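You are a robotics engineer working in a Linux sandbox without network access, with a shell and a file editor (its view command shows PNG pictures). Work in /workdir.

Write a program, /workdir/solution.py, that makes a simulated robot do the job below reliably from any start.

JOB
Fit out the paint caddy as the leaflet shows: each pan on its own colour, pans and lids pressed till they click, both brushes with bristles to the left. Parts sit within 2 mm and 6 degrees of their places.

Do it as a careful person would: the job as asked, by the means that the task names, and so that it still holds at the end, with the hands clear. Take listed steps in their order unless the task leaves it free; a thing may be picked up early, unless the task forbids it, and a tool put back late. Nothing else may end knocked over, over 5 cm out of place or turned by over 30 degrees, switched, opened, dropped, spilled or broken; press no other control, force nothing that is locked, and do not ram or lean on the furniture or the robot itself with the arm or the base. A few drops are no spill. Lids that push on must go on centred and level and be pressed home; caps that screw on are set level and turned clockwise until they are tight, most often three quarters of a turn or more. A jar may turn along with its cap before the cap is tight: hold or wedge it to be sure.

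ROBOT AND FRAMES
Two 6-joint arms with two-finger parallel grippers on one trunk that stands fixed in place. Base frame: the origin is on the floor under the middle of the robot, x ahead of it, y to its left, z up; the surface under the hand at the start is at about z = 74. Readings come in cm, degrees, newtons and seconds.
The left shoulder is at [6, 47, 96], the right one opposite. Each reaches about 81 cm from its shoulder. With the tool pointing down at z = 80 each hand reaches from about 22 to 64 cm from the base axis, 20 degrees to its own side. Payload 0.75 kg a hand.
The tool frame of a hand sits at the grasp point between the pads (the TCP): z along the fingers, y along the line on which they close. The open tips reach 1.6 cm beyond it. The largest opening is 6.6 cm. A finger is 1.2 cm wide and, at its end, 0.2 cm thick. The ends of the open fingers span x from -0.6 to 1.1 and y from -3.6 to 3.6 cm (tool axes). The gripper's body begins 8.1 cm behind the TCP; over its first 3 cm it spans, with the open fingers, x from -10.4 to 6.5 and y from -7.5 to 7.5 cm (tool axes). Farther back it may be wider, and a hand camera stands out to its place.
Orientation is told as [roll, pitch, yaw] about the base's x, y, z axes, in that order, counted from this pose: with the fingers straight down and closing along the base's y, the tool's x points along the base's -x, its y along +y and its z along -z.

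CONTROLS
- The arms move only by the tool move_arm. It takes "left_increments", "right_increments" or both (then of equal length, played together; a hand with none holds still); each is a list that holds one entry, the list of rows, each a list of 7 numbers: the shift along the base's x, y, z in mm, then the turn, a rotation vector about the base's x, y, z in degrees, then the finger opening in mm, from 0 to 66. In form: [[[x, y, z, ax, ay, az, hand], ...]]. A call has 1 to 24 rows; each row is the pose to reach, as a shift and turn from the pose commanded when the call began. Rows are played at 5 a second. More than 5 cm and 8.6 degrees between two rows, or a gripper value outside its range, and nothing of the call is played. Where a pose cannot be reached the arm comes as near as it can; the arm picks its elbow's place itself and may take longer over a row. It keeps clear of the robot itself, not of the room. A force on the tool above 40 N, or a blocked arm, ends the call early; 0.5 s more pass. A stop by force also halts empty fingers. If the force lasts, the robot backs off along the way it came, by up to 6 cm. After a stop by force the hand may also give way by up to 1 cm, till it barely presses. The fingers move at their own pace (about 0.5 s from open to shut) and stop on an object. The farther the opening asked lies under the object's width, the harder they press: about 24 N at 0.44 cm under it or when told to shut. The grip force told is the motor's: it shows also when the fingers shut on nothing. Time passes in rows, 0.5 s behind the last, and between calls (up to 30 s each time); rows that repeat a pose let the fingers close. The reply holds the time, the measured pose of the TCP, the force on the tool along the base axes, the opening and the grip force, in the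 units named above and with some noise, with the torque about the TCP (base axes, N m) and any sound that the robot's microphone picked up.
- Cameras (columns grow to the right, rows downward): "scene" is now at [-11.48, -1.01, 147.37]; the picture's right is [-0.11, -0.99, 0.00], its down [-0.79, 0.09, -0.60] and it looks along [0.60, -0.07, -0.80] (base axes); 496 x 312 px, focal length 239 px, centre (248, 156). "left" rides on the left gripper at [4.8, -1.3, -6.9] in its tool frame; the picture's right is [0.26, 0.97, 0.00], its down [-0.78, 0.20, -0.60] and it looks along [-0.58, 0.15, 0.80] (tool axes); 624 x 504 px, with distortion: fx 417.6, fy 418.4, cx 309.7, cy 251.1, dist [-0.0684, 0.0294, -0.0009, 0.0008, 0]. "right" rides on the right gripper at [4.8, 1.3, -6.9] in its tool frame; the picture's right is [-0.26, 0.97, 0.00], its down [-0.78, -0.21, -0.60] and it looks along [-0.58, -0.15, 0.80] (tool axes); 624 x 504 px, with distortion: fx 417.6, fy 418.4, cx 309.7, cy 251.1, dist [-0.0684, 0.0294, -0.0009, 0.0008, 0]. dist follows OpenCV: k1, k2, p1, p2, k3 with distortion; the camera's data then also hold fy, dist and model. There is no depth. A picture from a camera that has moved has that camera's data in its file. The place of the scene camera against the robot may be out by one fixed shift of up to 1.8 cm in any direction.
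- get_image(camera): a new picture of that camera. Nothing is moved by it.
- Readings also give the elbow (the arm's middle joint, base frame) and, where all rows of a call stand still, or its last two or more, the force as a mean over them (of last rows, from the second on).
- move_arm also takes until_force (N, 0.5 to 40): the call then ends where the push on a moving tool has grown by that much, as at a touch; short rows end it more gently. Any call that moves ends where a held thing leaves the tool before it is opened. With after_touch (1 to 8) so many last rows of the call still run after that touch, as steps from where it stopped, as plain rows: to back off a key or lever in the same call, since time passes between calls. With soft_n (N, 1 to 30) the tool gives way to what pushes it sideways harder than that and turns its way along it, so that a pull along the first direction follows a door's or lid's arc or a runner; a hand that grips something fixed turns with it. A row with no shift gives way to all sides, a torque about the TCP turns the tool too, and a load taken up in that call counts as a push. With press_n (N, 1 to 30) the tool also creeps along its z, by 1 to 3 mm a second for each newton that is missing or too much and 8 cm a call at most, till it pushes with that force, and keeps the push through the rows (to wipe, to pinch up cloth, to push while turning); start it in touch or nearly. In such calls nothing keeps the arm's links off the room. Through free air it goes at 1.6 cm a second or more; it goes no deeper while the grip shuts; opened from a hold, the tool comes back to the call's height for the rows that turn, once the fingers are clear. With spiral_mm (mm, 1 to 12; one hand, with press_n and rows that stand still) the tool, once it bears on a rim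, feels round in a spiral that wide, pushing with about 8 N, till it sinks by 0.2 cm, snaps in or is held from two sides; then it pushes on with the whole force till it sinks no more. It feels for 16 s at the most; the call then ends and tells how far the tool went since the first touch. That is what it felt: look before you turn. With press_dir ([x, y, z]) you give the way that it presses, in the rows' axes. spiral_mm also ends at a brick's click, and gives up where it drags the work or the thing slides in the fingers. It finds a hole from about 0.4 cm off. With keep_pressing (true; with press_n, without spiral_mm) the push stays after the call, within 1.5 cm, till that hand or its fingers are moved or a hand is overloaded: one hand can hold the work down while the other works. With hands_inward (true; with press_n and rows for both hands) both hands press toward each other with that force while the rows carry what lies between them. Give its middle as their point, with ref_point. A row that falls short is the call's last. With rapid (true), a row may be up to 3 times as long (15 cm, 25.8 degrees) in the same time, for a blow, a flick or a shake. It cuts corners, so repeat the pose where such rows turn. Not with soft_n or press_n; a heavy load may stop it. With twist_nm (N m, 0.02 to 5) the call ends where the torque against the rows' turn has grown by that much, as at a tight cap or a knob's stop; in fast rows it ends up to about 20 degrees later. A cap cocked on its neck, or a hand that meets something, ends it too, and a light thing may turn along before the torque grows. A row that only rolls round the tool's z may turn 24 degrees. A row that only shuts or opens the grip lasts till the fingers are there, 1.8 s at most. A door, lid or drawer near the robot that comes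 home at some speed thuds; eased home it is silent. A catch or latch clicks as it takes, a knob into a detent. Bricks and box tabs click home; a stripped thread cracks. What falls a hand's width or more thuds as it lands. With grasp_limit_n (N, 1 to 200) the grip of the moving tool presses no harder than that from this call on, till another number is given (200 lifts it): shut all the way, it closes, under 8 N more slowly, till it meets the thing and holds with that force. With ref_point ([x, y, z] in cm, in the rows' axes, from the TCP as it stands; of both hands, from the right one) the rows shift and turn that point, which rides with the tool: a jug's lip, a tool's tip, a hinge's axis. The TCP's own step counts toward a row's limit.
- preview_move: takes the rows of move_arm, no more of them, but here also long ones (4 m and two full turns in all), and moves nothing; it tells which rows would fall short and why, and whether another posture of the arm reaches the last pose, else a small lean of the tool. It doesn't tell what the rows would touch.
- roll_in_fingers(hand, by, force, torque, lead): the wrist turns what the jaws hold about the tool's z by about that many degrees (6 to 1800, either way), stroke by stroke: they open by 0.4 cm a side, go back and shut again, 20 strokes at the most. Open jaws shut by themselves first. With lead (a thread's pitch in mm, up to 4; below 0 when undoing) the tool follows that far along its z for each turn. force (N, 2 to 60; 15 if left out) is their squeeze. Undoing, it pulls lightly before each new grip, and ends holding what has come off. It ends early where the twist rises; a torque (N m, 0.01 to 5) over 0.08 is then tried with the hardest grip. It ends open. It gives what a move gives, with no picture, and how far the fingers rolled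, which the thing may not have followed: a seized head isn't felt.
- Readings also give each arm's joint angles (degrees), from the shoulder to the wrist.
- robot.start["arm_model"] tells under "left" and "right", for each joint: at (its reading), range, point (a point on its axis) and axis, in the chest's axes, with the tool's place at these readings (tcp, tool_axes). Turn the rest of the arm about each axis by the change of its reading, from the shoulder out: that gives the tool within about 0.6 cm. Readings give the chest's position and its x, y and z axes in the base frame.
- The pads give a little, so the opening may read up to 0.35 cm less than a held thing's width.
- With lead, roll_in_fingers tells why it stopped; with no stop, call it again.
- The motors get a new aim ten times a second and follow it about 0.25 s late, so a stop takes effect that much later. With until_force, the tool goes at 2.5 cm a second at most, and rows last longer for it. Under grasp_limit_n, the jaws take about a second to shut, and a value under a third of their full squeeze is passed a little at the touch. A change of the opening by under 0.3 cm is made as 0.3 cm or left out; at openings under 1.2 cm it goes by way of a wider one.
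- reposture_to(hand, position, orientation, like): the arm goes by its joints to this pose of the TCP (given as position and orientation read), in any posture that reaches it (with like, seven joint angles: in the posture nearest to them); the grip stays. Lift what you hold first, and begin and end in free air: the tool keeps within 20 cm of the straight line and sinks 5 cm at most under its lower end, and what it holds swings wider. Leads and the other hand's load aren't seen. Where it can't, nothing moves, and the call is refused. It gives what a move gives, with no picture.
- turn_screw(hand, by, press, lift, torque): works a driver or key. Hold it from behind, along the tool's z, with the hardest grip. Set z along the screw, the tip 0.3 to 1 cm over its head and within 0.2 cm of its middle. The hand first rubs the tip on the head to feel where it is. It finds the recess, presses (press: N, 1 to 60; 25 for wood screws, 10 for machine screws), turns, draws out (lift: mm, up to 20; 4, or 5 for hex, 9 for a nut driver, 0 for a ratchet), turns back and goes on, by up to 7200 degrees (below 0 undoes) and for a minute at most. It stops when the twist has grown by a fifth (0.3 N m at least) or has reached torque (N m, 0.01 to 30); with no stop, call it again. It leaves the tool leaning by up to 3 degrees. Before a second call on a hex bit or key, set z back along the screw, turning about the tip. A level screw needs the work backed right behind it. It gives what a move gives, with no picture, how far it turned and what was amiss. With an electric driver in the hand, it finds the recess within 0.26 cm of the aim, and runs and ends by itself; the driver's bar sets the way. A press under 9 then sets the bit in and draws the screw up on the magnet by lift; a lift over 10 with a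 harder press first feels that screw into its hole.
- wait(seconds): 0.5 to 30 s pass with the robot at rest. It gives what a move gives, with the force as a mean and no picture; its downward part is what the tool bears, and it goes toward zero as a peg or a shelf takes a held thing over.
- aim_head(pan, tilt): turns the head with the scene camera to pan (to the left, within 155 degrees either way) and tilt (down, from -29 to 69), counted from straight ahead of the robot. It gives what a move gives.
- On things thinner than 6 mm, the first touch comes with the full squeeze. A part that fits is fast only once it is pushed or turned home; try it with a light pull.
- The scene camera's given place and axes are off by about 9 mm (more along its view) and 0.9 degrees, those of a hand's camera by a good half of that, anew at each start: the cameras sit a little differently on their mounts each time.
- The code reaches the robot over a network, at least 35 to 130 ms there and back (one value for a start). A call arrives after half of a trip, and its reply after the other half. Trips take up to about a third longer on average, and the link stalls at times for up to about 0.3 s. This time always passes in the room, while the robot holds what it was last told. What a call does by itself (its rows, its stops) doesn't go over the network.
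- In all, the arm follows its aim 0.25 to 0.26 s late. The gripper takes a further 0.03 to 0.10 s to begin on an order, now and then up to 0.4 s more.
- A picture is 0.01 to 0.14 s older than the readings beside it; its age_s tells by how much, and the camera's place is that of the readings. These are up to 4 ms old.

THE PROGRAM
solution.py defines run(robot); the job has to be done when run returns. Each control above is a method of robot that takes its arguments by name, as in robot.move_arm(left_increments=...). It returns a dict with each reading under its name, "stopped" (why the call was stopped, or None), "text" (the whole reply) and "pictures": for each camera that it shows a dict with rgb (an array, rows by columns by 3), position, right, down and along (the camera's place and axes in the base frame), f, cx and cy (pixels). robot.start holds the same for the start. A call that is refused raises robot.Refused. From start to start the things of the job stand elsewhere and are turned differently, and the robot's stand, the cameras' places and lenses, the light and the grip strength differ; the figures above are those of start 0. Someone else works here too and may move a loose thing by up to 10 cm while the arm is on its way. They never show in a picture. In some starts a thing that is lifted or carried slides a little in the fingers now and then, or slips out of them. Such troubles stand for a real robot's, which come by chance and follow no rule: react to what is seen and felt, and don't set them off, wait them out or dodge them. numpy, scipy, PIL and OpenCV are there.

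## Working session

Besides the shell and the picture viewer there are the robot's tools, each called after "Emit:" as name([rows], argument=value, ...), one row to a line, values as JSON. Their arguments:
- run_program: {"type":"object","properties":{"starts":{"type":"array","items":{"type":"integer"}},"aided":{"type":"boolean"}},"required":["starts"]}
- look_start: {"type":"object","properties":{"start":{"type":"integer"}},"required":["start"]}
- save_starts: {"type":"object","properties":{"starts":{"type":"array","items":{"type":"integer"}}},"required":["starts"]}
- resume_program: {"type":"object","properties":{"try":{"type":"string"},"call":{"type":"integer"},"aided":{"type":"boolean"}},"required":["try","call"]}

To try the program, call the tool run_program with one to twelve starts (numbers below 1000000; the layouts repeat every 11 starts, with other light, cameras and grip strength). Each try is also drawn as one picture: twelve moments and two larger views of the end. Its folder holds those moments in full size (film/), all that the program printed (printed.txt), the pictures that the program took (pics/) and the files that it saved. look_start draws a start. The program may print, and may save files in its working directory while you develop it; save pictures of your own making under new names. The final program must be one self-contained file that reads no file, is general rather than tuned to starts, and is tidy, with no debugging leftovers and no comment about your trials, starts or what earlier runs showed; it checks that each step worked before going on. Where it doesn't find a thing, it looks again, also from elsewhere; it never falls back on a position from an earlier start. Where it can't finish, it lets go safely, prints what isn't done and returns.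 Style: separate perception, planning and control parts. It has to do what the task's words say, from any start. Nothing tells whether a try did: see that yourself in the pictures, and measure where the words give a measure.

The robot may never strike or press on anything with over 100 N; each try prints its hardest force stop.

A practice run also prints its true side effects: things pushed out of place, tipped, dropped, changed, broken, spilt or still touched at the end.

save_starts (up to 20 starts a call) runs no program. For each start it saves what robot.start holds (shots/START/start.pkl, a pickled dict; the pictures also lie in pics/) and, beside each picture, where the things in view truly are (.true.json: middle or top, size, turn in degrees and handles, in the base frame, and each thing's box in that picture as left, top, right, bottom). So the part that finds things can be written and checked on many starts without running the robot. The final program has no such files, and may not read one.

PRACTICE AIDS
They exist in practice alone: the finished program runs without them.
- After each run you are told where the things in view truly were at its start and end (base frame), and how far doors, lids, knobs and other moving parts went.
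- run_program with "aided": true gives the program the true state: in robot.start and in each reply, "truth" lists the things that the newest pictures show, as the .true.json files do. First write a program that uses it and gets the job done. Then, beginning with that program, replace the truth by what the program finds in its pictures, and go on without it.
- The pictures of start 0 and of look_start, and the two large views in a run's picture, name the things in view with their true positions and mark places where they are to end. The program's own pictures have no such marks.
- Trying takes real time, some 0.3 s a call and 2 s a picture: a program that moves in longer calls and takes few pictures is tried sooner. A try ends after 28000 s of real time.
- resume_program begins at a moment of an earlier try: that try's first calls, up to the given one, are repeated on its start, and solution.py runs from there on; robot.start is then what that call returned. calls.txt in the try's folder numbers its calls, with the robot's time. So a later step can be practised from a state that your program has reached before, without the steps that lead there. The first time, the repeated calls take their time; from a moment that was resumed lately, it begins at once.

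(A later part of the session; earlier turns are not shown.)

```bash
cd /workdir; cat src/f_arm.py src/i_hand.py
```

```text
# ======================================================================================
# Control: the arms
# ======================================================================================

JOINTS = [0, 1, 3, 4, 5, 6]
BASE, SHOULDER, ELBOW, SWIVEL, PITCH, ROLL = range(6)
PLAY = np.array([0.1, 0.73, 0.35, 0.07, 0.12, 0.1])     # how far friction lets each joint trail its command
STIFFNESS = np.array([2.4, 2.4, 2.4, 1.1, 1.1, 1.1])    # N m for a degree
UNBORNE = (4.0, (-0.7, 0, -13.0), 0.47)                 # the hand's weight that sags, where it acts; the upper arm's sag
MARGINS = np.array([5, 1, 5, 8, 5, 8])                  # kept to the joints' ends
WRIST_TO_TOOL = 20.0
ROWS_PER_CALL = 24
WIDE_OPEN = 6.6


class Trouble(Exception):
    """A step could not be done."""


class Missing(Trouble):
    """A part shows nowhere, however it is looked for."""


def downward(pushes):
    return np.outer(pushes, (0, 0, -1, 0, 0, 0))


class Chain:
    """An arm's six joints: from their angles to the tool's pose and back."""

    def __init__(self, start, side):
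        model = start["arm_model"][side]
        chest = pose(start["chest position"], np.array(start["chest axes"]).T)
        self.zero = np.array(model["at"])[JOINTS]
        self.limits = np.array(model["range"])[JOINTS]
        self.points = carry(chest, np.array(model["point"])[JOINTS])
        self.axes = unit(np.array(model["axis"])[JOINTS] @ chest[:3, :3].T)
        self.tool = chest @ pose(model["tcp"], np.array(model["tool_axes"]).T)
        self.tool[:3, :3] = Rotation.from_matrix(self.tool[:3, :3]).as_matrix()
        self.shoulder = self.points[1]

    def links(self, angles):
        turns = turn(self.axes * (angles - self.zero)[:, None])
        links = [np.eye(4)]
        for rotation, point in zip(turns, self.points):
            links.append(links[-1] @ pose(point - rotation @ point, rotation))
        return np.array(links)

    def forward(self, angles):
        return self.links(angles)[-1] @ self.tool

    def motion(self, angles, point=(0, 0, 0)):
        """The tool's pose, and the shift of a point of it and its turn for a degree of each joint."""
        links = self.links(angles)
        tool = links[-1] @ self.tool
        axes = np.einsum("nij,nj->ni", links[:-1, :3, :3], self.axes)
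        points = np.einsum("nij,nj->ni", links[:-1, :3, :3], self.points) + links[:-1, :3, 3]
        return tool, np.c_[np.cross(axes, carry(tool, point) - points) * np.pi / 180, axes].T

    def flex(self, angles, force, torque=(0, 0, 0), point=(0, 0, 0)):
        """How far the commands must lie beyond the joints for a point of the tool to push like this."""
        jacobian = self.motion(angles, point)[1]
        return (jacobian[:3].T @ force * 1.8 / np.pi + jacobian[3:].T @ torque) / STIFFNESS

    def sag(self, angles):
        weight, point, upper_arm = UNBORNE
        sag = self.flex(angles, -weight * UP, point=point)
        sag[SHOULDER] += upper_arm * np.sin(np.radians(angles[SHOULDER]))
        return sag

    def solve(self, goal, seed):
        """The angles nearest to the seed that give this pose, or None."""
        angles = np.array(seed, float)
        for _ in range(50):
            tool, jacobian = self.motion(angles)
            miss = gap(tool, goal)
            if np.abs(miss).max() < 1e-4:
                return angles
            step = np.linalg.solve(jacobian.T @ jacobian + 1e-5 * np.eye(6), jacobian.T @ miss)
            angles += step * min(1.0, 25 / np.abs(step).max())
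        return None

    def posture(self, goal):
        """The angles, elbow up and clear of the joints' ends, for a pose with the fingers pointing downward."""
        wrist = goal[:3, 3] - WRIST_TO_TOOL * goal[:3, 2] - self.shoulder
        if not 18 < np.linalg.norm(wrist) < 59.9:
            return None
        bearing = np.degrees(np.arctan2(wrist[1], wrist[0]))
        way = np.sign(self.axes[0, 2])
        roll = wrapped(bearing - yaw_of(goal[:3, :3] @ TOOL_DOWN))
        angles = self.solve(goal, [way * bearing, 30, 80, 0, 70, way * roll])
        if angles is None:
            return None
        angles = wrapped(angles)
        inside = (angles > self.limits[:, 0] + MARGINS) & (angles < self.limits[:, 1] - MARGINS)
        return angles if inside.all() and angles[ELBOW] > 22 and angles[PITCH] > 8 else None


class Arm:
    """Moves one arm and takes its camera's pictures. Poses are true ones, as far as the arm is calibrated."""

    def __init__(self, robot, side):
        self.robot, self.side = robot, side
        self.chain = Chain(robot.start, side)
        self.take_reading(robot.start)
        self.command = self.read_angles - self.chain.sag(self.read_angles)
        self.offsets = np.zeros(6)      # true angles less those read
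        self.way = np.zeros(6)          # the way each joint last went
        self.opening = WIDE_OPEN
        self.sounds = ""
        picture = robot.start["pictures"][side]
        self.white = table_colour(picture["rgb"])
        self.read_mount = inverse(self.chain.forward(self.read_angles)) @ camera_pose(picture)
        self.mount = self.read_mount
        self.finger_margin = 22

    def take_reading(self, reply):
        self.reply = reply
        rotation = Rotation.from_euler("xyz", reply[self.side + "_orientation"], degrees=True).as_matrix() @ TOOL_DOWN
        rough = np.array(reply[self.side + "_joint angles"])[JOINTS]
        exact = self.chain.solve(pose(reply[self.side + "_position"], rotation), rough)
        self.read_angles = rough if exact is None else exact
        self.width = reply[self.side + "_grip_width"]

    @property
    def angles(self):
        return self.read_angles + self.offsets

    @property
    def pose(self):
        return self.chain.forward(self.angles)

    def reaches(self, goal):
        return self.chain.posture(goal) is not None

    def look(self):
        picture = self.robot.get_image(camera=self.side)["pictures"][self.side]
        view = View(picture, self.white)
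        view.tool = self.pose
        view.pose = view.tool @ self.mount
        for hull in finger_hulls(self.width):
            view.blank(carry(view.tool, hull), self.finger_margin)
        return view

    def play(self, commands):
        """Sends these joint commands as the rows of one call."""
        origin = self.chain.forward(self.command)
        steps = [gap(origin, self.chain.forward(command)) for command in commands]
        rows = [[float(v) for v in (*step[:3] * 10, *step[3:], self.opening * 10)] for step in steps]
        try:
            self.take_reading(self.robot.move_arm(**{self.side + "_increments": [rows]}))
        except self.robot.Refused as refusal:
            raise Trouble(f"a move of the {self.side} arm was refused: {refusal}")
        self.command = commands[-1]
        self.sounds += self.reply["text"]
        if self.reply["stopped"] or "out of reach" in self.reply["text"]:
            self.command = self.read_angles - self.chain.sag(self.read_angles)
        if self.reply["stopped"]:
            raise Trouble(f"the {self.side} arm was {self.reply['stopped']}")

    def follow(self, path, opening=None, loads=None, point=(0, 0, 0)):
        """Goes through these joint angles; the loads are the force and torque that a point of the tool is to put on its work.

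        Each command leads its joint by the play that friction takes up, and by what the joint gives under the load.
        """
        self.opening = self.opening if opening is None else opening
        commands, anchor = [], self.angles
        for angles, load in zip(path, np.zeros((len(path), 6)) if loads is None else loads):
            turned = np.abs(angles - anchor) > 0.2 * PLAY
            self.way = np.where(turned, np.sign(angles - anchor), self.way)
            anchor = np.where(turned, angles, anchor)
            give = self.chain.flex(angles, load[:3], load[3:], point)
            if load[2]:
                self.way = np.where((np.abs(give) > 2 * PLAY) | (np.arange(6) == SHOULDER), np.sign(give), self.way)
            commands.append(angles - self.offsets - self.chain.sag(angles) + self.way * PLAY + give)
        commands = self.in_steps(commands)
        for part in np.array_split(commands, int(np.ceil(len(commands) / ROWS_PER_CALL))):
            self.play(part)

    def in_steps(self, commands):
        """The commands, with more put between those that lie farther apart than a row may."""
        out = [self.command]
        for command in commands:
            step = gap(self.chain.forward(out[-1]), self.chain.forward(command))
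            size = max(np.linalg.norm(step[:3]) / 4.8, np.linalg.norm(step[3:]) / 8.3)
            out += list(np.linspace(out[-1], command, 2 if size < 1 else int(1.3 * size) + 2)[1:])
        return np.array(out[1:])

    def path_to(self, goal, angles, stride):
        """Joint angles along a straight line to the goal, eased at both ends, with the tool turning as its joints allow."""
        start, last = self.chain.forward(angles), self.chain.posture(goal)
        if last is None:
            raise Trouble(f"the {self.side} arm cannot reach {goal[:3, 3].round(1)}")
        tools = [self.chain.forward(a) for a in np.linspace(angles, last, 7)]
        turning = max(np.linalg.norm(gap(a, b)[3:]) for a, b in zip(tools, tools[1:])) * 6
        rows = max(np.linalg.norm(gap(start, goal)[:3]) / stride, turning / 7.5, np.abs(last - angles)[:3].max() / 7)
        steps = np.r_[0.5, np.ones(int(rows)), 0.5] if rows > 0.5 else np.ones(1)
        path = []
        for share in np.cumsum(steps) / steps.sum():
            plain = angles + (last - angles) * share
            tool = self.chain.forward(plain)
            line = start[:3, 3] + (goal[:3, 3] - start[:3, 3]) * share
            outward = np.linalg.norm((line - self.chain.shoulder)[:2]) > 24
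            exact = self.chain.solve(pose(line if outward else np.r_[tool[:2, 3], line[2]], tool[:3, :3]), plain)
            path.append(plain if exact is None or np.abs(exact - plain).max() > 60 else exact)
        return path

    def path_through(self, goals, stride=4.2):
        path = [self.angles]
        for goal in goals:
            path += self.path_to(goal, path[-1], stride)
        return path[1:]

    def move(self, *goals, stride=4.2, opening=None):
        """Goes through free air along straight lines, so many cm in each row."""
        path = self.path_through(goals, stride)
        self.follow(path + path[-1:], opening)
        if np.linalg.norm(gap(self.pose, goals[-1]) / (1, 1, 1, 4, 4, 4)) > 3:
            raise Trouble(f"the {self.side} arm did not get to {goals[-1][:3, 3].round(1)}")
        self.learn(path[-1])

    def learn(self, aim, share=0.6):
        """Rows count from the pose last commanded, which is not told: what a free move misses by shows where that lies."""
        self.command = self.command + share * (self.angles - aim)

    def settle(self, goal, within):
        """Corrects what a move has left."""
        for _ in range(3):
            if np.linalg.norm(gap(self.pose, goal)[:3]) > within:
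                self.move(goal)

    def glide(self, goals, point, pushes=None):
        """Small steps that bring a point of the tool to where the goals have it, and the tool to their yaw.

        The elbow rests and the shoulder alone sets the height, so that a light push on the work lasts through them.
        """
        joints = [BASE, SHOULDER, PITCH, ROLL]
        tool, jacobian = self.chain.motion(self.angles, point)
        path = np.tile(self.angles, (len(goals), 1))
        for angles, goal in zip(path, goals):
            miss = np.r_[carry(goal, point) - carry(tool, point), gap(tool, goal)[5]]
            angles[joints] += np.linalg.solve(jacobian[[0, 1, 2, 5]][:, joints], miss)
        self.way[[ELBOW, SWIVEL]] = 0
        self.follow(path, None, None if pushes is None else downward(pushes), point)
        if pushes is None:
            self.learn(path[-1], 0.5)

    def set_opening(self, opening):
        self.opening = opening
        self.play([self.command])


# ======================================================================================
# Control: what a hand does with the things
# ======================================================================================

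PINCH_WIDTH = 3.72
PINCH_OPENING = 5.6
PRYING = 0.038                          # how far each degree that the caddy lags the hand's turn opens the fingers
INSET = 0.25                            # how far inside its recess a part's low side comes down
TILT = np.array([5.0, 3.5])
LIGHT_PUSH = 2.0
GENTLE_PUSH = 5.0
FIRM_PUSH = 9.0
TAMPING_PUSHES = (10.0, 13.0, 16.0)
CORNERS = [(1, 1), (-1, -1), (1, -1), (-1, 1)]
SIDEWAYS = [(1, 0), (-1, 0), (0, 1), (0, -1)]


class Hand:
    """One arm at work. While it holds a part, kind tells which, grip how it was taken, and held its pose in the tool's frame."""

    def __init__(self, arm, world):
        self.arm, self.world = arm, world
        self.kind = self.grip = self.held = self.width = None

    def travel(self, goal, opening=None):
        points = hand_points(self.arm.opening if opening is None else opening)
        if self.kind:
            points = np.r_[points, carry(self.held, hull_of(self.kind))]
        self.arm.move(*route(self.arm, self.world, goal, points), opening=opening)

    def hover(self, grip):
        """Goes to the pose from which this grip is taken, unless the hand is about there."""
        if np.linalg.norm(gap(self.arm.pose, grip.backed(HOVER)) / (1, 1, 1, 6, 6, 6)) > 2.5:
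            self.travel(grip.backed(HOVER), WIDE_OPEN)

    def take(self, grip, kind):
        """Goes down from the hover pose and grips the part."""
        arm = self.arm
        self.hover(grip)
        arm.move(grip.backed(4), grip.backed(body_of(kind)[1, 2] + 0.3), stride=2.5, opening=grip.opening)
        arm.move(grip.tool, stride=0.8)
        arm.settle(grip.tool, 0.15)
        offset = (inverse(arm.pose) @ grip.tool)[:3, 3] * (1, 0, 1)
        arm.set_opening(max(grip.width - 1.0, 0))
        if not -0.35 < arm.width - grip.width < 0.35 + grip.skew / 30:
            self.let_go(grip.opening)
            raise Trouble(f"the fingers did not close on the {kind}")
        self.kind, self.grip, self.held, self.width = kind, grip, shifted(grip.held, offset), arm.width

    def let_go(self, opening):
        """Opens the fingers, draws them straight back and opens them wide."""
        self.kind = None
        self.arm.set_opening(opening)
        tool = self.arm.pose
        self.arm.move(tool @ pose((0, 0, -2.0)), tool @ pose((0, 0, -4.5)), stride=2.5)
        self.arm.move(tool @ pose((0, 0, -HOVER)), stride=2.5, opening=WIDE_OPEN)

    def holds(self):
        return self.kind is not None and abs(self.arm.width - self.width) < 0.4

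    def set_down(self, tool):
        """Sets the part down as it lay when it was taken, with the tool at about this pose. Gives the part."""
        lying = tool @ self.grip.held
        upright = lying @ inverse(self.held)
        tool = shifted(upright if self.arm.reaches(upright) else tool, -0.1 * UP)
        self.travel(lifted(self.arm, tool, 1.2))
        self.arm.move(tool, stride=0.4)
        part = Part(self.kind, shifted(lying, (self.arm.pose - tool)[:3, 3] * (1, 1, 0)), distance=SIGHT_RANGE)
        self.let_go(self.grip.opening)
        return part

    def sight(self):
        """Looks again for the caddy, which may have moved far."""
        fit = find_caddy(self.arm.look(), self.world.caddy, self.world.filled)
        if fit is None:
            raise Trouble("the caddy does not show")
        self.world.caddy = levelled(fit.pose)

    def drag(self, pinch):
        """Pinches the caddy between two slots and draws it as far toward home as the arm can."""
        arm, world = self.arm, self.world
        grip = world.caddy @ pinch
        arm.move(shifted(grip, 1.2 * UP), stride=2.5, opening=PINCH_OPENING)
        arm.settle(shifted(grip, 1.2 * UP), 0.25)
        arm.move(shifted(grip, -0.2 * UP), stride=0.5)
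        arm.set_opening(PINCH_WIDTH - 1.0)
        square, width = inverse(world.caddy) @ arm.pose, arm.width
        pinch, tips = square, carry(square, TIP)
        try:
            if abs(width - PINCH_WIDTH) > 0.4:
                raise Trouble("the fingers did not close on the caddy")
            for _ in range(4):
                way = [world.caddy] + caddy_way(world.caddy)
                path = drag_path(arm, world, pinch, way)
                if len(path) < 3 or is_home(world.caddy, 0.6) or not width - 0.2 < arm.width < PINCH_OPENING - 0.5:
                    break
                loads = drag_loads(way, len(path))
                try:
                    arm.follow(path + path[-1:], None, np.r_[loads, loads[-1:]], inverse(pinch)[:3, 3])
                finally:
                    lag = np.sign(loads[:, 5].sum()) * max(arm.width - width, 0) / PRYING
                    pinch = pose(tips, turn([0, 0, lag])) @ pose(-tips) @ square
                    world.caddy = levelled(arm.pose @ inverse(pinch))
            arm.follow([arm.angles] * 2)
        finally:
            self.let_go(PINCH_OPENING)

    def watch(self, entered=None):
        """Takes a picture and brings the poses of the caddy and of the held part up to date, with a part in the place entered."""
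        view, filled = self.arm.look(), self.world.filled
        if self.kind and self.kind != "brush":
            fit = fit_held(view, self.kind, self.held, entered.buried if entered else -1.0)
            if fit.share > (0.62 if entered else 0.45):
                self.held = fit.pose
            elif not entered:
                raise Trouble(f"the {self.kind} does not show in the fingers")
        if self.kind:
            view.blank(carry(view.tool @ self.held, hull_of(self.kind)))
        elif entered and entered not in filled:
            filled = filled + [entered]
        fit = track_caddy(view, self.world.caddy, filled)
        if fit.count >= 40:
            if fit.share < 0.45:
                raise Trouble("the caddy is not where it was")
            self.world.caddy = fit.pose
        return view

    def mouth(self, place):
        """The held part's pose just as it enters its place."""
        return self.world.caddy @ place.pose @ pose(place.depth * UP)

    def tilted(self, place, corner, inset, height):
        """The tool's pose with the part tipped toward a corner, that corner lying inset and at a height over the mouth.

        A lid goes over what the other parts go into, so that its low side is set outward instead.
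        """
        low = np.r_[corner * body_of(self.kind)[1, :2], 0]
        tilt = turn([-TILT[1] * corner[1], TILT[0] * corner[0], 0])
        shift = corner * (inset if self.kind == "lid" else -inset)
        return self.mouth(place) @ pose(low + np.r_[shift, height], tilt) @ pose(-low) @ inverse(self.held)

    def corners(self, place):
        """The ways to tip the held part that the arm has reach for."""
        ways = np.array([(0, 0)] if self.kind == "brush" else SIDEWAYS if self.kind in ROUND else CORNERS, float)
        reach = [stretch(self.arm, self.tilted(place, way, 0, 1.3)) for way in ways]
        return [way for way, far in zip(ways, reach) if far <= max(58.0, min(reach))]

    def sunk(self, place):
        """How deep the held part lies in its place."""
        return -(inverse(self.mouth(place)) @ self.arm.pose @ self.held)[2, 3]

    def slide_in(self, place, corner):
        """Sets the tipped part's low corner into the recess and slides it against the wall, so that the rest drops in."""
        arm, point = self.arm, self.held[:3, 3]
        arm.move(self.tilted(place, corner, INSET, 0.5), stride=0.5)
        for _ in range(3):
            goal = self.tilted(place, corner, INSET, 0.35)
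            if np.linalg.norm((carry(goal, point) - carry(arm.pose, point))[:2]) > 0.08:
                arm.glide([goal] * 2, point)
        steps = [(INSET, 0.1, 0), (INSET, -0.15, 0.5), (INSET, -0.15, 1)]
        steps += [(inset, -0.2, 1) for inset in np.linspace(INSET, -0.25, 7)[1:]]
        steps += [(-0.25, -0.3, 1), (-0.1, -0.4, 1.5), (0, -0.4, 2), (0, -0.4, 1)]
        arm.glide([self.tilted(place, corner, inset, height) for inset, height, _ in steps], point,
                  [LIGHT_PUSH * share for _, _, share in steps])

    def press(self, place, push):
        """Sets the part level in its place, pushes it down and eases off. Tells whether it clicked."""
        arm = self.arm
        goal = arm.chain.solve(self.world.caddy @ place.pose @ inverse(self.held), arm.angles)
        pushes = np.r_[LIGHT_PUSH, np.arange(LIGHT_PUSH, push, 3.0), [push] * 3, push / 2, 1, 1]
        path = [arm.angles + (goal - arm.angles) * min(1.0, (row + 1) / 3) for row in range(len(pushes))]
        arm.follow(path, None, downward(pushes), self.held[:3, 3])
        return self.clicked()

    def clicked(self):
        return "snap" in self.arm.sounds or "click" in self.arm.sounds

    def true_up(self, place):
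        """Shifts the brush along its clips till it lies at its place."""
        seat = self.world.caddy @ place.pose
        for _ in range(5):
            if abs((inverse(seat) @ self.arm.pose @ self.held)[0, 3]) > 0.04:
                self.arm.glide([shifted(seat @ inverse(self.held), 0.1 * UP)] * 2, self.held[:3, 3])

    def enter(self, place, corner):
        """Tries to bring the part, which hovers over its place, into it. Tells whether that worked."""
        self.watch()
        self.slide_in(place, corner)
        if self.press(place, FIRM_PUSH if place.clicks else GENTLE_PUSH):
            return True
        self.watch(place)
        entered = self.sunk(place) > (place.depth - 0.25 if self.kind == "brush" else 0.16)
        if entered and self.kind == "brush":
            self.true_up(place)
        return entered

    def put_in(self, place):
        """Puts the held part into its place and lets go. Tells whether it clicked."""
        corners = self.corners(place)
        self.arm.sounds = ""
        for attempt in range(4):
            corner = corners[attempt % len(corners)]
            if attempt:
                self.arm.move(shifted(self.arm.pose, (self.sunk(place) + 1.3) * UP), self.tilted(place, corner, INSET, 1.3), stride=0.6)
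            else:
                self.travel(self.tilted(place, corner, INSET, 1.3))
            try:
                entered = self.enter(place, corner)
            except Trouble:
                if not self.clicked():
                    raise
                entered = True
            if entered:
                self.let_go(self.width + 1.0)
                return self.clicked()
        raise Trouble(f"the {self.kind} does not go into its place")

    def tamp(self, place):
        """Presses with the shut fingertips on the middle of a part that lies in its place. Tells whether it clicked."""
        arm = self.arm
        top = carry(self.world.caddy @ place.pose, body_of(place.kind)[1] * UP)
        tool = leaning(flat_pose(*top, yaw_of(self.world.caddy @ place.pose)), (0, 0, 0), 0)
        arm.move(shifted(tool, 4 * UP), opening=0.0)
        arm.move(shifted(tool, 0.8 * UP), stride=1.0)
        arm.settle(shifted(tool, 0.8 * UP), 0.15)
        arm.sounds = ""
        for push in TAMPING_PUSHES:
            if not self.clicked():
                pushes = np.r_[0, LIGHT_PUSH, np.arange(LIGHT_PUSH, push, 3.0), [push] * 3, push / 2, 1]
                arm.follow([arm.chain.solve(tool, arm.angles)] * len(pushes), None, downward(pushes), TIP)
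        self.let_go(0.0)
        return self.clicked()

    def find_in(self, place):
        """The pose, from this place on, of the part that lies in or on it; None if it shows from no side."""
        grip = seated_grip(self.arm, place.kind, self.world.caddy @ place.pose)
        self.hover(grip)
        seen = fit_placed(self.watch(place), self.world.caddy, place)
        for swing in (30, -30):
            aside = grip.backed(HOVER + 2) @ pose(rotation=turn([0, 0, swing]))
            if seen is None and self.arm.reaches(aside):
                self.travel(aside)
                seen = fit_placed(self.watch(place), self.world.caddy, place)
        return seen


def sits(place, seen, slack=1.0):
    """Whether a part seen at this pose, from its place on, is in that place."""
    if seen is None:
        return False
    if place.kind == "brush":
        return abs(seen[0, 3]) < 0.09 * slack and abs(seen[1, 3]) < 0.3 and abs(yaw_of(seen)) < 3
    return np.linalg.norm(seen[:2, 3]) < 0.2 * slack and abs(seen[2, 3]) < 0.3 * slack and tilt_of(seen) < 4 * slack
```

```bash
cd /workdir; cat src/e_parts.py; cat src/a_head.py
```

```text
# ======================================================================================
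# Perception: the loose parts
# ======================================================================================

CELL = 0.125
PLAN_Z = TABLE_Z + PAN_HEIGHT
ON_TABLE = [1.0, 1.0, 0.04, 0.02, 0.02, 20]
ANYHOW = [1.0, 1.0, 1.0, 15, 15, 20]
SIGHT_RANGE = 60.0
LEAST_SHARE = {"cup": 0.5, "dish": 0.52, "lid": 0.55, "white": 0.6, "brush": 0.55}                # 0.7 for the rest
LEAST_SHARE_PLACED = {"cup": 0.64, "dish": 0.58, "lid": 0.73, "white": 0.62, "brush": 0.45}    # 0.85 for the rest


@dataclass(eq=False)
class Part:
    """A loose part: a pan's colour or another kind, its pose, how well it fitted and from how far it was seen.

    A perched one has fallen on the caddy or on another part.
    """
    kind: str
    pose: np.ndarray
    share: float = 1.0
    distance: float = 0.0
    perched: bool = False

    @property
    def place(self):
        return self.pose[:3, 3]

    @property
    def top(self):
        return carry(self.pose, body_of(self.kind)[1] * UP)

    def resembles(self, other):
        return self.kind == other.kind or {self.kind, other.kind} == {"cup", "dish"}

    def overlaps(self, other):
        return (np.linalg.norm((self.place - other.place)[:2]) < sum(1.9 if p.kind in ROUND else 1.0 for p in (self, other))
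                and (self.perched == other.perched or self.resembles(other)))


class Plan:
    """A part of a picture, redrawn as if seen from straight above, with the strength of its edges in 18 directions."""
    PAD = 28

    def __init__(self, view, low, high):
        self.view, self.low = view, np.asarray(low, float) - self.PAD * CELL
        count = ((np.asarray(high) - low) / CELL).astype(int) + 2 * self.PAD + 1
        points = self.points(np.stack(np.meshgrid(*map(np.arange, count), indexing="ij"), -1))
        pixels = view.project(points)
        nearest = np.linalg.norm(points - view.eye, axis=2).min()
        blurred = cv2.GaussianBlur(view.rgb, (0, 0), max(0.6, 0.45 * CELL * view.focal[0] / nearest))
        self.tones = np.log(view.sample(blurred, pixels) + DARK_LEVEL)
        self.clear = cv2.erode(view.shows(pixels).astype(np.uint8), np.ones((3, 3))) > 0
        dx, dy = (cv2.Sobel(self.tones, -1, *order) / 4 for order in ((0, 1), (1, 0)))
        xx, xy, yy = ((a * b).sum(2) for a, b in ((dx, dx), (dx, dy), (dy, dy)))
        sizes = [np.sqrt(np.abs(c * c * xx + 2 * c * s * xy + s * s * yy))
                 for c, s, _ in heading(np.arange(18) * 10.0).astype(np.float32)]
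        rises = [np.maximum(sizes[k] - 1.5 * sizes[k - 9], 0) * self.clear for k in range(18)]
        self.edges = [rise / (rise + 0.04) for rise in rises]

    def points(self, cells):
        cells = np.asarray(cells, float)
        return np.concatenate([self.low + CELL * cells, np.full(cells.shape[:-1] + (1,), PLAN_Z)], -1)

    def at_height(self, cells, z):
        eye = self.view.eye
        return eye + (self.points(cells) - eye) * (eye[2] - z) / (eye[2] - PLAN_Z)

    def match(self, outline, z):
        """For each cell, how well the edges of a level outline at height z show with its middle there."""
        scale = (self.view.eye[2] - PLAN_Z) / (self.view.eye[2] - z)
        cells = np.clip((outline.points[:, :2] * scale / CELL).round().astype(int), -self.PAD, self.PAD) + self.PAD
        ways = (np.degrees(np.arctan2(outline.across[:, 1], outline.across[:, 0])) / 10).round().astype(int) % 18
        rows, columns = np.array(self.clear.shape) - 2 * self.PAD
        score = np.zeros((rows, columns), np.float32)
        for (i, j), way in zip(cells, ways):
            score += self.edges[way][i:i + rows, j:j + columns]
        return np.pad(score / len(cells), self.PAD)


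def peaks_of(score, least, apart):
    size = 2 * int(apart / CELL) + 1
    cells = np.argwhere((score >= cv2.dilate(score, np.ones((size, size)))) & (score > least))
    return cells[np.argsort(-score[tuple(cells.T)])]


def tone_at(view, points):
    """The middling tone at those of the points that show, or None if few do."""
    pixels = view.project(points)
    pixels = pixels[view.shows(pixels)]
    if len(pixels) < 0.5 * len(points):
        return None
    return np.median(np.log(view.sample(view.smooth, pixels) + DARK_LEVEL), axis=0)


def colour_miss(seen, name):
    """How far a tone lies from what a colour looks like in shade, in light or with a sheen on it."""
    colour = np.array(PALETTE[name], float)
    shaded = colour * SHADOW ** np.linspace(0, 1.5, 7)[:, None]
    shiny = (colour ** 2.2 + np.linspace(0, 0.48, 7)[:, None] ** 2.2 * np.array(PALETTE["white"]) ** 2.2) ** (1 / 2.2)
    miss = seen - np.log(np.r_[shaded, shiny] + DARK_LEVEL)
    return np.min(np.linalg.norm(chroma(miss), axis=1) + 0.5 * np.maximum(np.abs(miss.mean(1)) - 0.08, 0))


def paint_colour(view, pan):
    """The colour of the paint in a pan at this pose, if it shows plainly."""
    seen = tone_at(view, carry(pan, grid((0, 0), PAINT * 0.7, PAN_HEIGHT, (4, 6))))
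    if seen is None:
        return None
    miss, colour = min((colour_miss(seen, colour), colour) for colour in COLOURS)
    return colour if miss < 0.28 else None


def table_share(view, points):
    """The share of the points, among those that show, that look like the table top in light or shade."""
    pixels = view.project(points)
    pixels = pixels[view.shows(pixels)]
    if len(pixels) < 5:
        return 0.0
    red, green, blue = np.log(view.sample(view.smooth, pixels) + DARK_LEVEL).T - tone("table")[:, None]
    warmth = red - blue
    return np.mean((warmth > -0.04) & (warmth < 0.1 - 0.5 * np.minimum(green, -0.1))
                   & (np.abs(green - 0.6 * red - 0.4 * blue) < 0.06))


def pan_guesses(plan, base=TABLE_Z, least=0.52):
    top = rectangle_edges((0, 0), (PAN + PAINT) / 2, 0, "rim", None, 0.3, 0.25)
    scores = np.array([plan.match(top.moved(flat_pose(0, 0, 0, yaw)), base + PAN_HEIGHT) for yaw in range(0, 180, 10)])
    for i, j in peaks_of(scores.max(0), least, 0.7):
        guess = flat_pose(*plan.at_height((i, j), base + PAN_HEIGHT)[:2], base, 10 * scores[:, i, j].argmax())
        colour = paint_colour(plan.view, guess)
        if colour and (colour != "white" or scores[:, i, j].max() > 1.3 * least):
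            yield colour, guess


def round_guesses(plan, base=TABLE_Z, least=0.48):
    for kind, (radius, height, bore) in ROUND.items():
        rim = joined([circle_edges((0, 0), r, 0, kind, None, 36) for r in (radius, bore) if r])
        for cell in peaks_of(plan.match(rim, base + height), least, 0.6):
            guess = flat_pose(*plan.at_height(cell, base + height)[:2], base, 0)
            seen = tone_at(plan.view, carry(guess, grid((0, 0), (1.1, 1.1), height, (5, 5))))
            if seen is not None and (likeness(seen, tone("lid")) > 0.1 if kind == "lid" else np.linalg.norm(chroma(seen)) < 0.25):
                yield kind, guess


def redness(tones):
    red, green, blue = np.moveaxis(tones, -1, 0)
    return red - green - np.maximum(green - blue, 0)


def brush_guesses(plan, base=TABLE_Z + RACK_RISE, least=0.4):
    _, labels, boxes, _ = cv2.connectedComponentsWithStats(((redness(plan.tones) > least) & plan.clear).astype(np.uint8))
    for label in np.flatnonzero(boxes[1:, 4] * CELL ** 2 > 3) + 1:
        points = plan.at_height(np.argwhere(labels == label), base + RACK_Z - RACK_RISE - TABLE_Z)
        middle = points.mean(0)
        axis, side, _ = np.linalg.svd(points - middle, full_matrices=False)[2]
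        if not 4 < np.ptp(points @ axis) < 12 or np.std(points @ side) > 0.55:
            continue
        for way in (axis, -axis):
            place = middle + way * (((points - middle) @ way).max() - FERRULE[0])
            guess = flat_pose(*place, np.degrees(np.arctan2(way[1], way[0])))
            steel, hair = (tone_at(plan.view, carry(guess, grid((x, 0), (0.4, 0.15), 0.1, (5, 3)))) for x in (4.4, 6.2))
            if steel is not None and hair is not None and hair[0] - hair[2] > max(0.35, steel[0] - steel[2] + 0.25):
                yield "brush", guess


def fit_part(view, kind, guess):
    """The part at about this pose, if its edges show there and the table shows round it."""
    place = guess[:3, 3]
    ring = place + np.concatenate([heading(np.arange(24) * 15.0) * r for r in ((8, 9) if kind == "brush" else (3.3, 4.0))])
    if table_share(view, ring + UP) < 0.5:
        return None
    distance = np.linalg.norm(view.eye - place)
    reach = int(np.clip((240 if kind == "brush" else 85) / distance, 3, 14))
    onward = unit((place - view.eye) * (1, 1, 0))
    fit = best_fit(view, part_shape(kind), [shifted(guess, onward * d) for d in (0, 0.2, -0.2, 0.4)], ON_TABLE,
                   (reach, (reach + 2) // 2, 3, 2))
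    level = flat_pose(*fit.pose[:2, 3], place[2], yaw_of(fit.pose))
    return Part(kind, level, fit.share, distance) if fit.share > LEAST_SHARE.get(kind, 0.7) else None


def fit_brush(view, kind, guess):
    """The brush at about this pose on its rack or, if only the table shows beside it and it fits better so, on the table."""
    racked = fit_part(view, kind, guess)
    sides = [tone_at(view, carry(guess, grid((-1, y), (3, 0.25), 0, (12, 3)))) for y in (-1.5, 1.5)]
    if any(side is not None and side[0] - side[2] > 0.42 for side in sides):
        return racked
    sight = carry(guess, (FERRULE[0], 0, 0)) - view.eye
    lying = fit_part(view, kind, shifted(guess, sight * RACK_RISE / -sight[2]))
    return lying if lying and (not racked or lying.share > racked.share + 0.05) else racked


def find_parts(view, caddy, around=None, within=SIGHT_RANGE):
    """The parts that the view shows standing on the table or lying on the rack, near the point given or anywhere."""
    points = table_points(*WORK_AREA, 1.5)
    near = np.linalg.norm((points - (view.eye if around is None else around))[:, :2], axis=1) < within
    points = points[near & in_sight(view, points)]
    if not len(points):
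        return []
    plan = Plan(view, points[:, :2].min(0) - 1, points[:, :2].max(0) + 1)
    found = [(fit_brush if kind == "brush" else fit_part)(view, kind, guess)
             for kind, guess in (*pan_guesses(plan), *round_guesses(plan), *brush_guesses(plan))
             if off_caddy(caddy, guess[:3, 3]) > 0 and in_sight(view, guess[None, :3, 3])[0]]
    parts = []
    for part in sorted(filter(None, found), key=lambda part: -part.share):
        if not any(part.overlaps(other) for other in parts):
            parts.append(part)
    return parts


def find_perched(view, kind, around, caddy, others):
    """The part of this kind, none of the others, that fits best near a point, however high it rests and if it leans; or None."""
    plan = Plan(view, around[:2] - 12, around[:2] + 12)
    guesser = brush_guesses if kind == "brush" else round_guesses if kind in ROUND else pan_guesses
    top = body_of(kind)[1] * UP
    leans = [np.eye(4)] + [pose(top, turn(20 * axis)) @ pose(-top) for axis in heading(np.arange(6) * 60.0)]

    def possible(part):
        ground = TABLE_Z if off_caddy(caddy, part.place) > 0 else CADDY_Z - RECESS
        return (part.place[2] > ground - 0.5 and tilt_of(part.pose) < 45
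                and not any(part.resembles(other) and np.linalg.norm(part.top - other.top) < 1.5 for other in others))

    found = []
    for base in TABLE_Z + np.arange(6):
        for guess in (guess for name, guess in guesser(plan, base, 0.4) if name == kind and possible(Part(kind, guess))):
            fit = best_fit(view, part_shape(kind, None), [guess @ lean for lean in leans], ANYHOW, (10, 7, 5, 3, 2))
            found.append(Part(kind, fit.pose, fit.share, np.linalg.norm(view.eye - guess[:3, 3]), True))
    found = [part for part in found if part.share > LEAST_SHARE_PLACED.get(kind, 0.85) and possible(part)]
    return max(found, key=lambda part: part.share, default=None)


def settled(view, caddy, part):
    """The perched part as one on the table, if it is level and about that low."""
    rest = TABLE_Z - body_of(part.kind)[0, 2]
    sight = part.place - view.eye
    guess = flat_pose(*(part.place + sight * (rest - part.place[2]) / sight[2]), yaw_of(part.pose))
    low = part.place[2] < rest + 0.5 and off_caddy(caddy, part.place) > 0
    lying = fit_part(view, part.kind, guess) if low else None
    return lying if lying and lying.share > part.share - 0.15 else part


def fit_held(view, kind, held, buried):
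    """The pose, in the tool's frame, of the part that the fingers hold about there."""
    own = view.unmasked().seen_from(inverse(view.tool) @ view.pose)
    middle = body_of(kind).mean(0)
    starts = [held] + [shifted(held, (x, 0, z)) for x, z in ((0.2, 0), (-0.2, 0), (0, 0.25), (0, -0.25), (0.45, 0), (-0.45, 0))]
    starts += [shifted(held, (0, 0, z)) for z in (0.5, 0.75, 1.0, 1.3)]
    starts += [held @ pose(middle, turn([0, angle, 0])) @ pose(-middle) for angle in (10, -10, 20, -20, 35, -35, 50, -50)]
    return best_fit(own, part_shape(kind, None, buried, True), starts, [0.4, 0.3, 0.3, 1, 8, 1], (12, 8, 5, 3, 2), held, 0.85)


def brush_shift(view, brush):
    """How far along its axis a brush lies from this pose, told by where its red handle ends; None if that does not show."""
    xs = np.arange(-2.4, 2.4, 0.02)
    toward = unit(carry(inverse(brush), view.eye) * [0, 1, 1])
    angles = np.radians(np.linspace(-55, 55, 11))[:, None]
    out = np.cos(angles) * toward + np.sin(angles) * np.cross(toward, (1, 0, 0))
    pixels = view.project(carry(brush, np.outer(FERRULE[0] + xs, (1, 0, 0)) + HANDLE[1][-1] * out[:, None]))
    red = np.median(redness(np.log(view.sample(view.smooth, pixels) + DARK_LEVEL)), axis=0)
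    drops = np.convolve(red, np.r_[-np.linspace(0, 1, 20), np.linspace(1, 0, 20)] / 10, "valid")
    inside = view.unmasked().shows(pixels).all(0)[20:-19]
    best = np.argmax(drops * inside)
    return xs[best + 19] + 0.01 if drops[best] * inside[best] > 0.28 else None


def fit_placed(view, caddy, place):
    """The pose, from its place on, of the part that lies about there, or None."""
    own = view.seen_from(inverse(caddy @ place.pose) @ view.pose)
    if place.kind == "brush":
        shift = brush_shift(own, np.eye(4))
        if shift is None:
            return None
        starts, prior = [pose((shift, 0, 0))], [0.003, 0.2, 0.01, 0.01, 0.05, 2]
    else:
        starts = [np.eye(4)] + [pose((*way[:2], z)) for z in (0, 0.4) for way in 0.3 * heading(np.arange(4) * 90.0)]
        prior = [0.4, 0.4, 0.3, 3, 3, 3]
    fit = best_fit(own, part_shape(place.kind, None, place.buried), starts, prior, (10, 7, 5, 3, 2), starts[0], 0.88)
    return fit.pose if fit.share > LEAST_SHARE_PLACED.get(place.kind, 0.85) and -0.4 < fit.pose[2, 3] < 1.2 else None


def off_caddy(caddy, points):
    """How far the points lie outside the board's outline."""
    return np.linalg.norm(np.maximum(np.abs(carry(inverse(caddy), points)[..., :2]) - BOARD, 0), axis=-1)


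def in_sight(view, points):
    """Which points lie in the picture, near and steeply enough to tell what stands there."""
    sight = view.eye - points
    distance = np.linalg.norm(sight, axis=1)
    return (distance < SIGHT_RANGE) & (sight[:, 2] > 0.55 * distance) & view.shows(view.project(points))


"""Fits out the paint caddy as its leaflet shows.

Parts of this file: geometry, shapes of the things, perception, arm control, planning, the job.
Lengths are in cm and angles in degrees; poses are 4 x 4 matrices.
"""
import copy
from contextlib import suppress
from dataclasses import dataclass
from itertools import cycle, product

import cv2
import numpy as np
from scipy.optimize import least_squares
from scipy.spatial.transform import Rotation

# ======================================================================================
# Geometry
# ======================================================================================

UP = np.array([0.0, 0.0, 1.0])
TOOL_DOWN = np.diag([-1.0, 1.0, -1.0])


def turn(vector):
    return Rotation.from_rotvec(vector, degrees=True).as_matrix()


def turn_of(matrix):
    return Rotation.from_matrix(matrix[:3, :3]).as_rotvec(degrees=True)


def pose(position=(0, 0, 0), rotation=None):
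    out = np.eye(4)
    out[:3, 3] = position
    if rotation is not None:
        out[:3, :3] = rotation
    return out


def flat_pose(x, y, z, yaw):
    return pose((x, y, z), turn([0, 0, yaw]))


def nudge(six):
    """The pose for a shift followed by a rotation vector."""
    return pose(six[:3], turn(six[3:]))


def inverse(t):
    return pose(-t[:3, :3].T @ t[:3, 3], t[:3, :3].T)


def carry(t, points):
    return np.asarray(points, float) @ t[:3, :3].T + t[:3, 3]


def shifted(t, shift):
    return pose(t[:3, 3] + shift, t[:3, :3])


def gap(start, goal):
    """Shift and rotation vector from one pose to another, in the axes both are given in."""
    return np.r_[goal[:3, 3] - start[:3, 3], turn_of(goal[:3, :3] @ start[:3, :3].T)]


def advanced(t, six):
    return pose(t[:3, 3] + six[:3], turn(six[3:]) @ t[:3, :3])


def hand_pose(position, yaw, lean=(0, 0, 0)):
    """The tool pointing down with its camera behind it as seen along the yaw, then turned by the lean."""
    return pose(position, turn(lean) @ turn([0, 0, yaw]) @ TOOL_DOWN)


def yaw_of(t):
    return np.degrees(np.arctan2(t[1, 0], t[0, 0]))


def tilt_of(t):
    return np.degrees(np.arccos(np.clip(t[2, 2], -1, 1)))


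def wrapped(angle, period=360.0):
    return (angle + period / 2) % period - period / 2


def unit(v):
    return v / (np.linalg.norm(v, axis=-1, keepdims=True) + 1e-12)


def heading(angle):
    angle = np.radians(angle)
    return np.stack([np.cos(angle), np.sin(angle), 0 * angle], -1)


def box_corners(low, high):
    return np.array([(x, y, z) for x in (low[0], high[0]) for y in (low[1], high[1]) for z in (low[2], high[2])])
```

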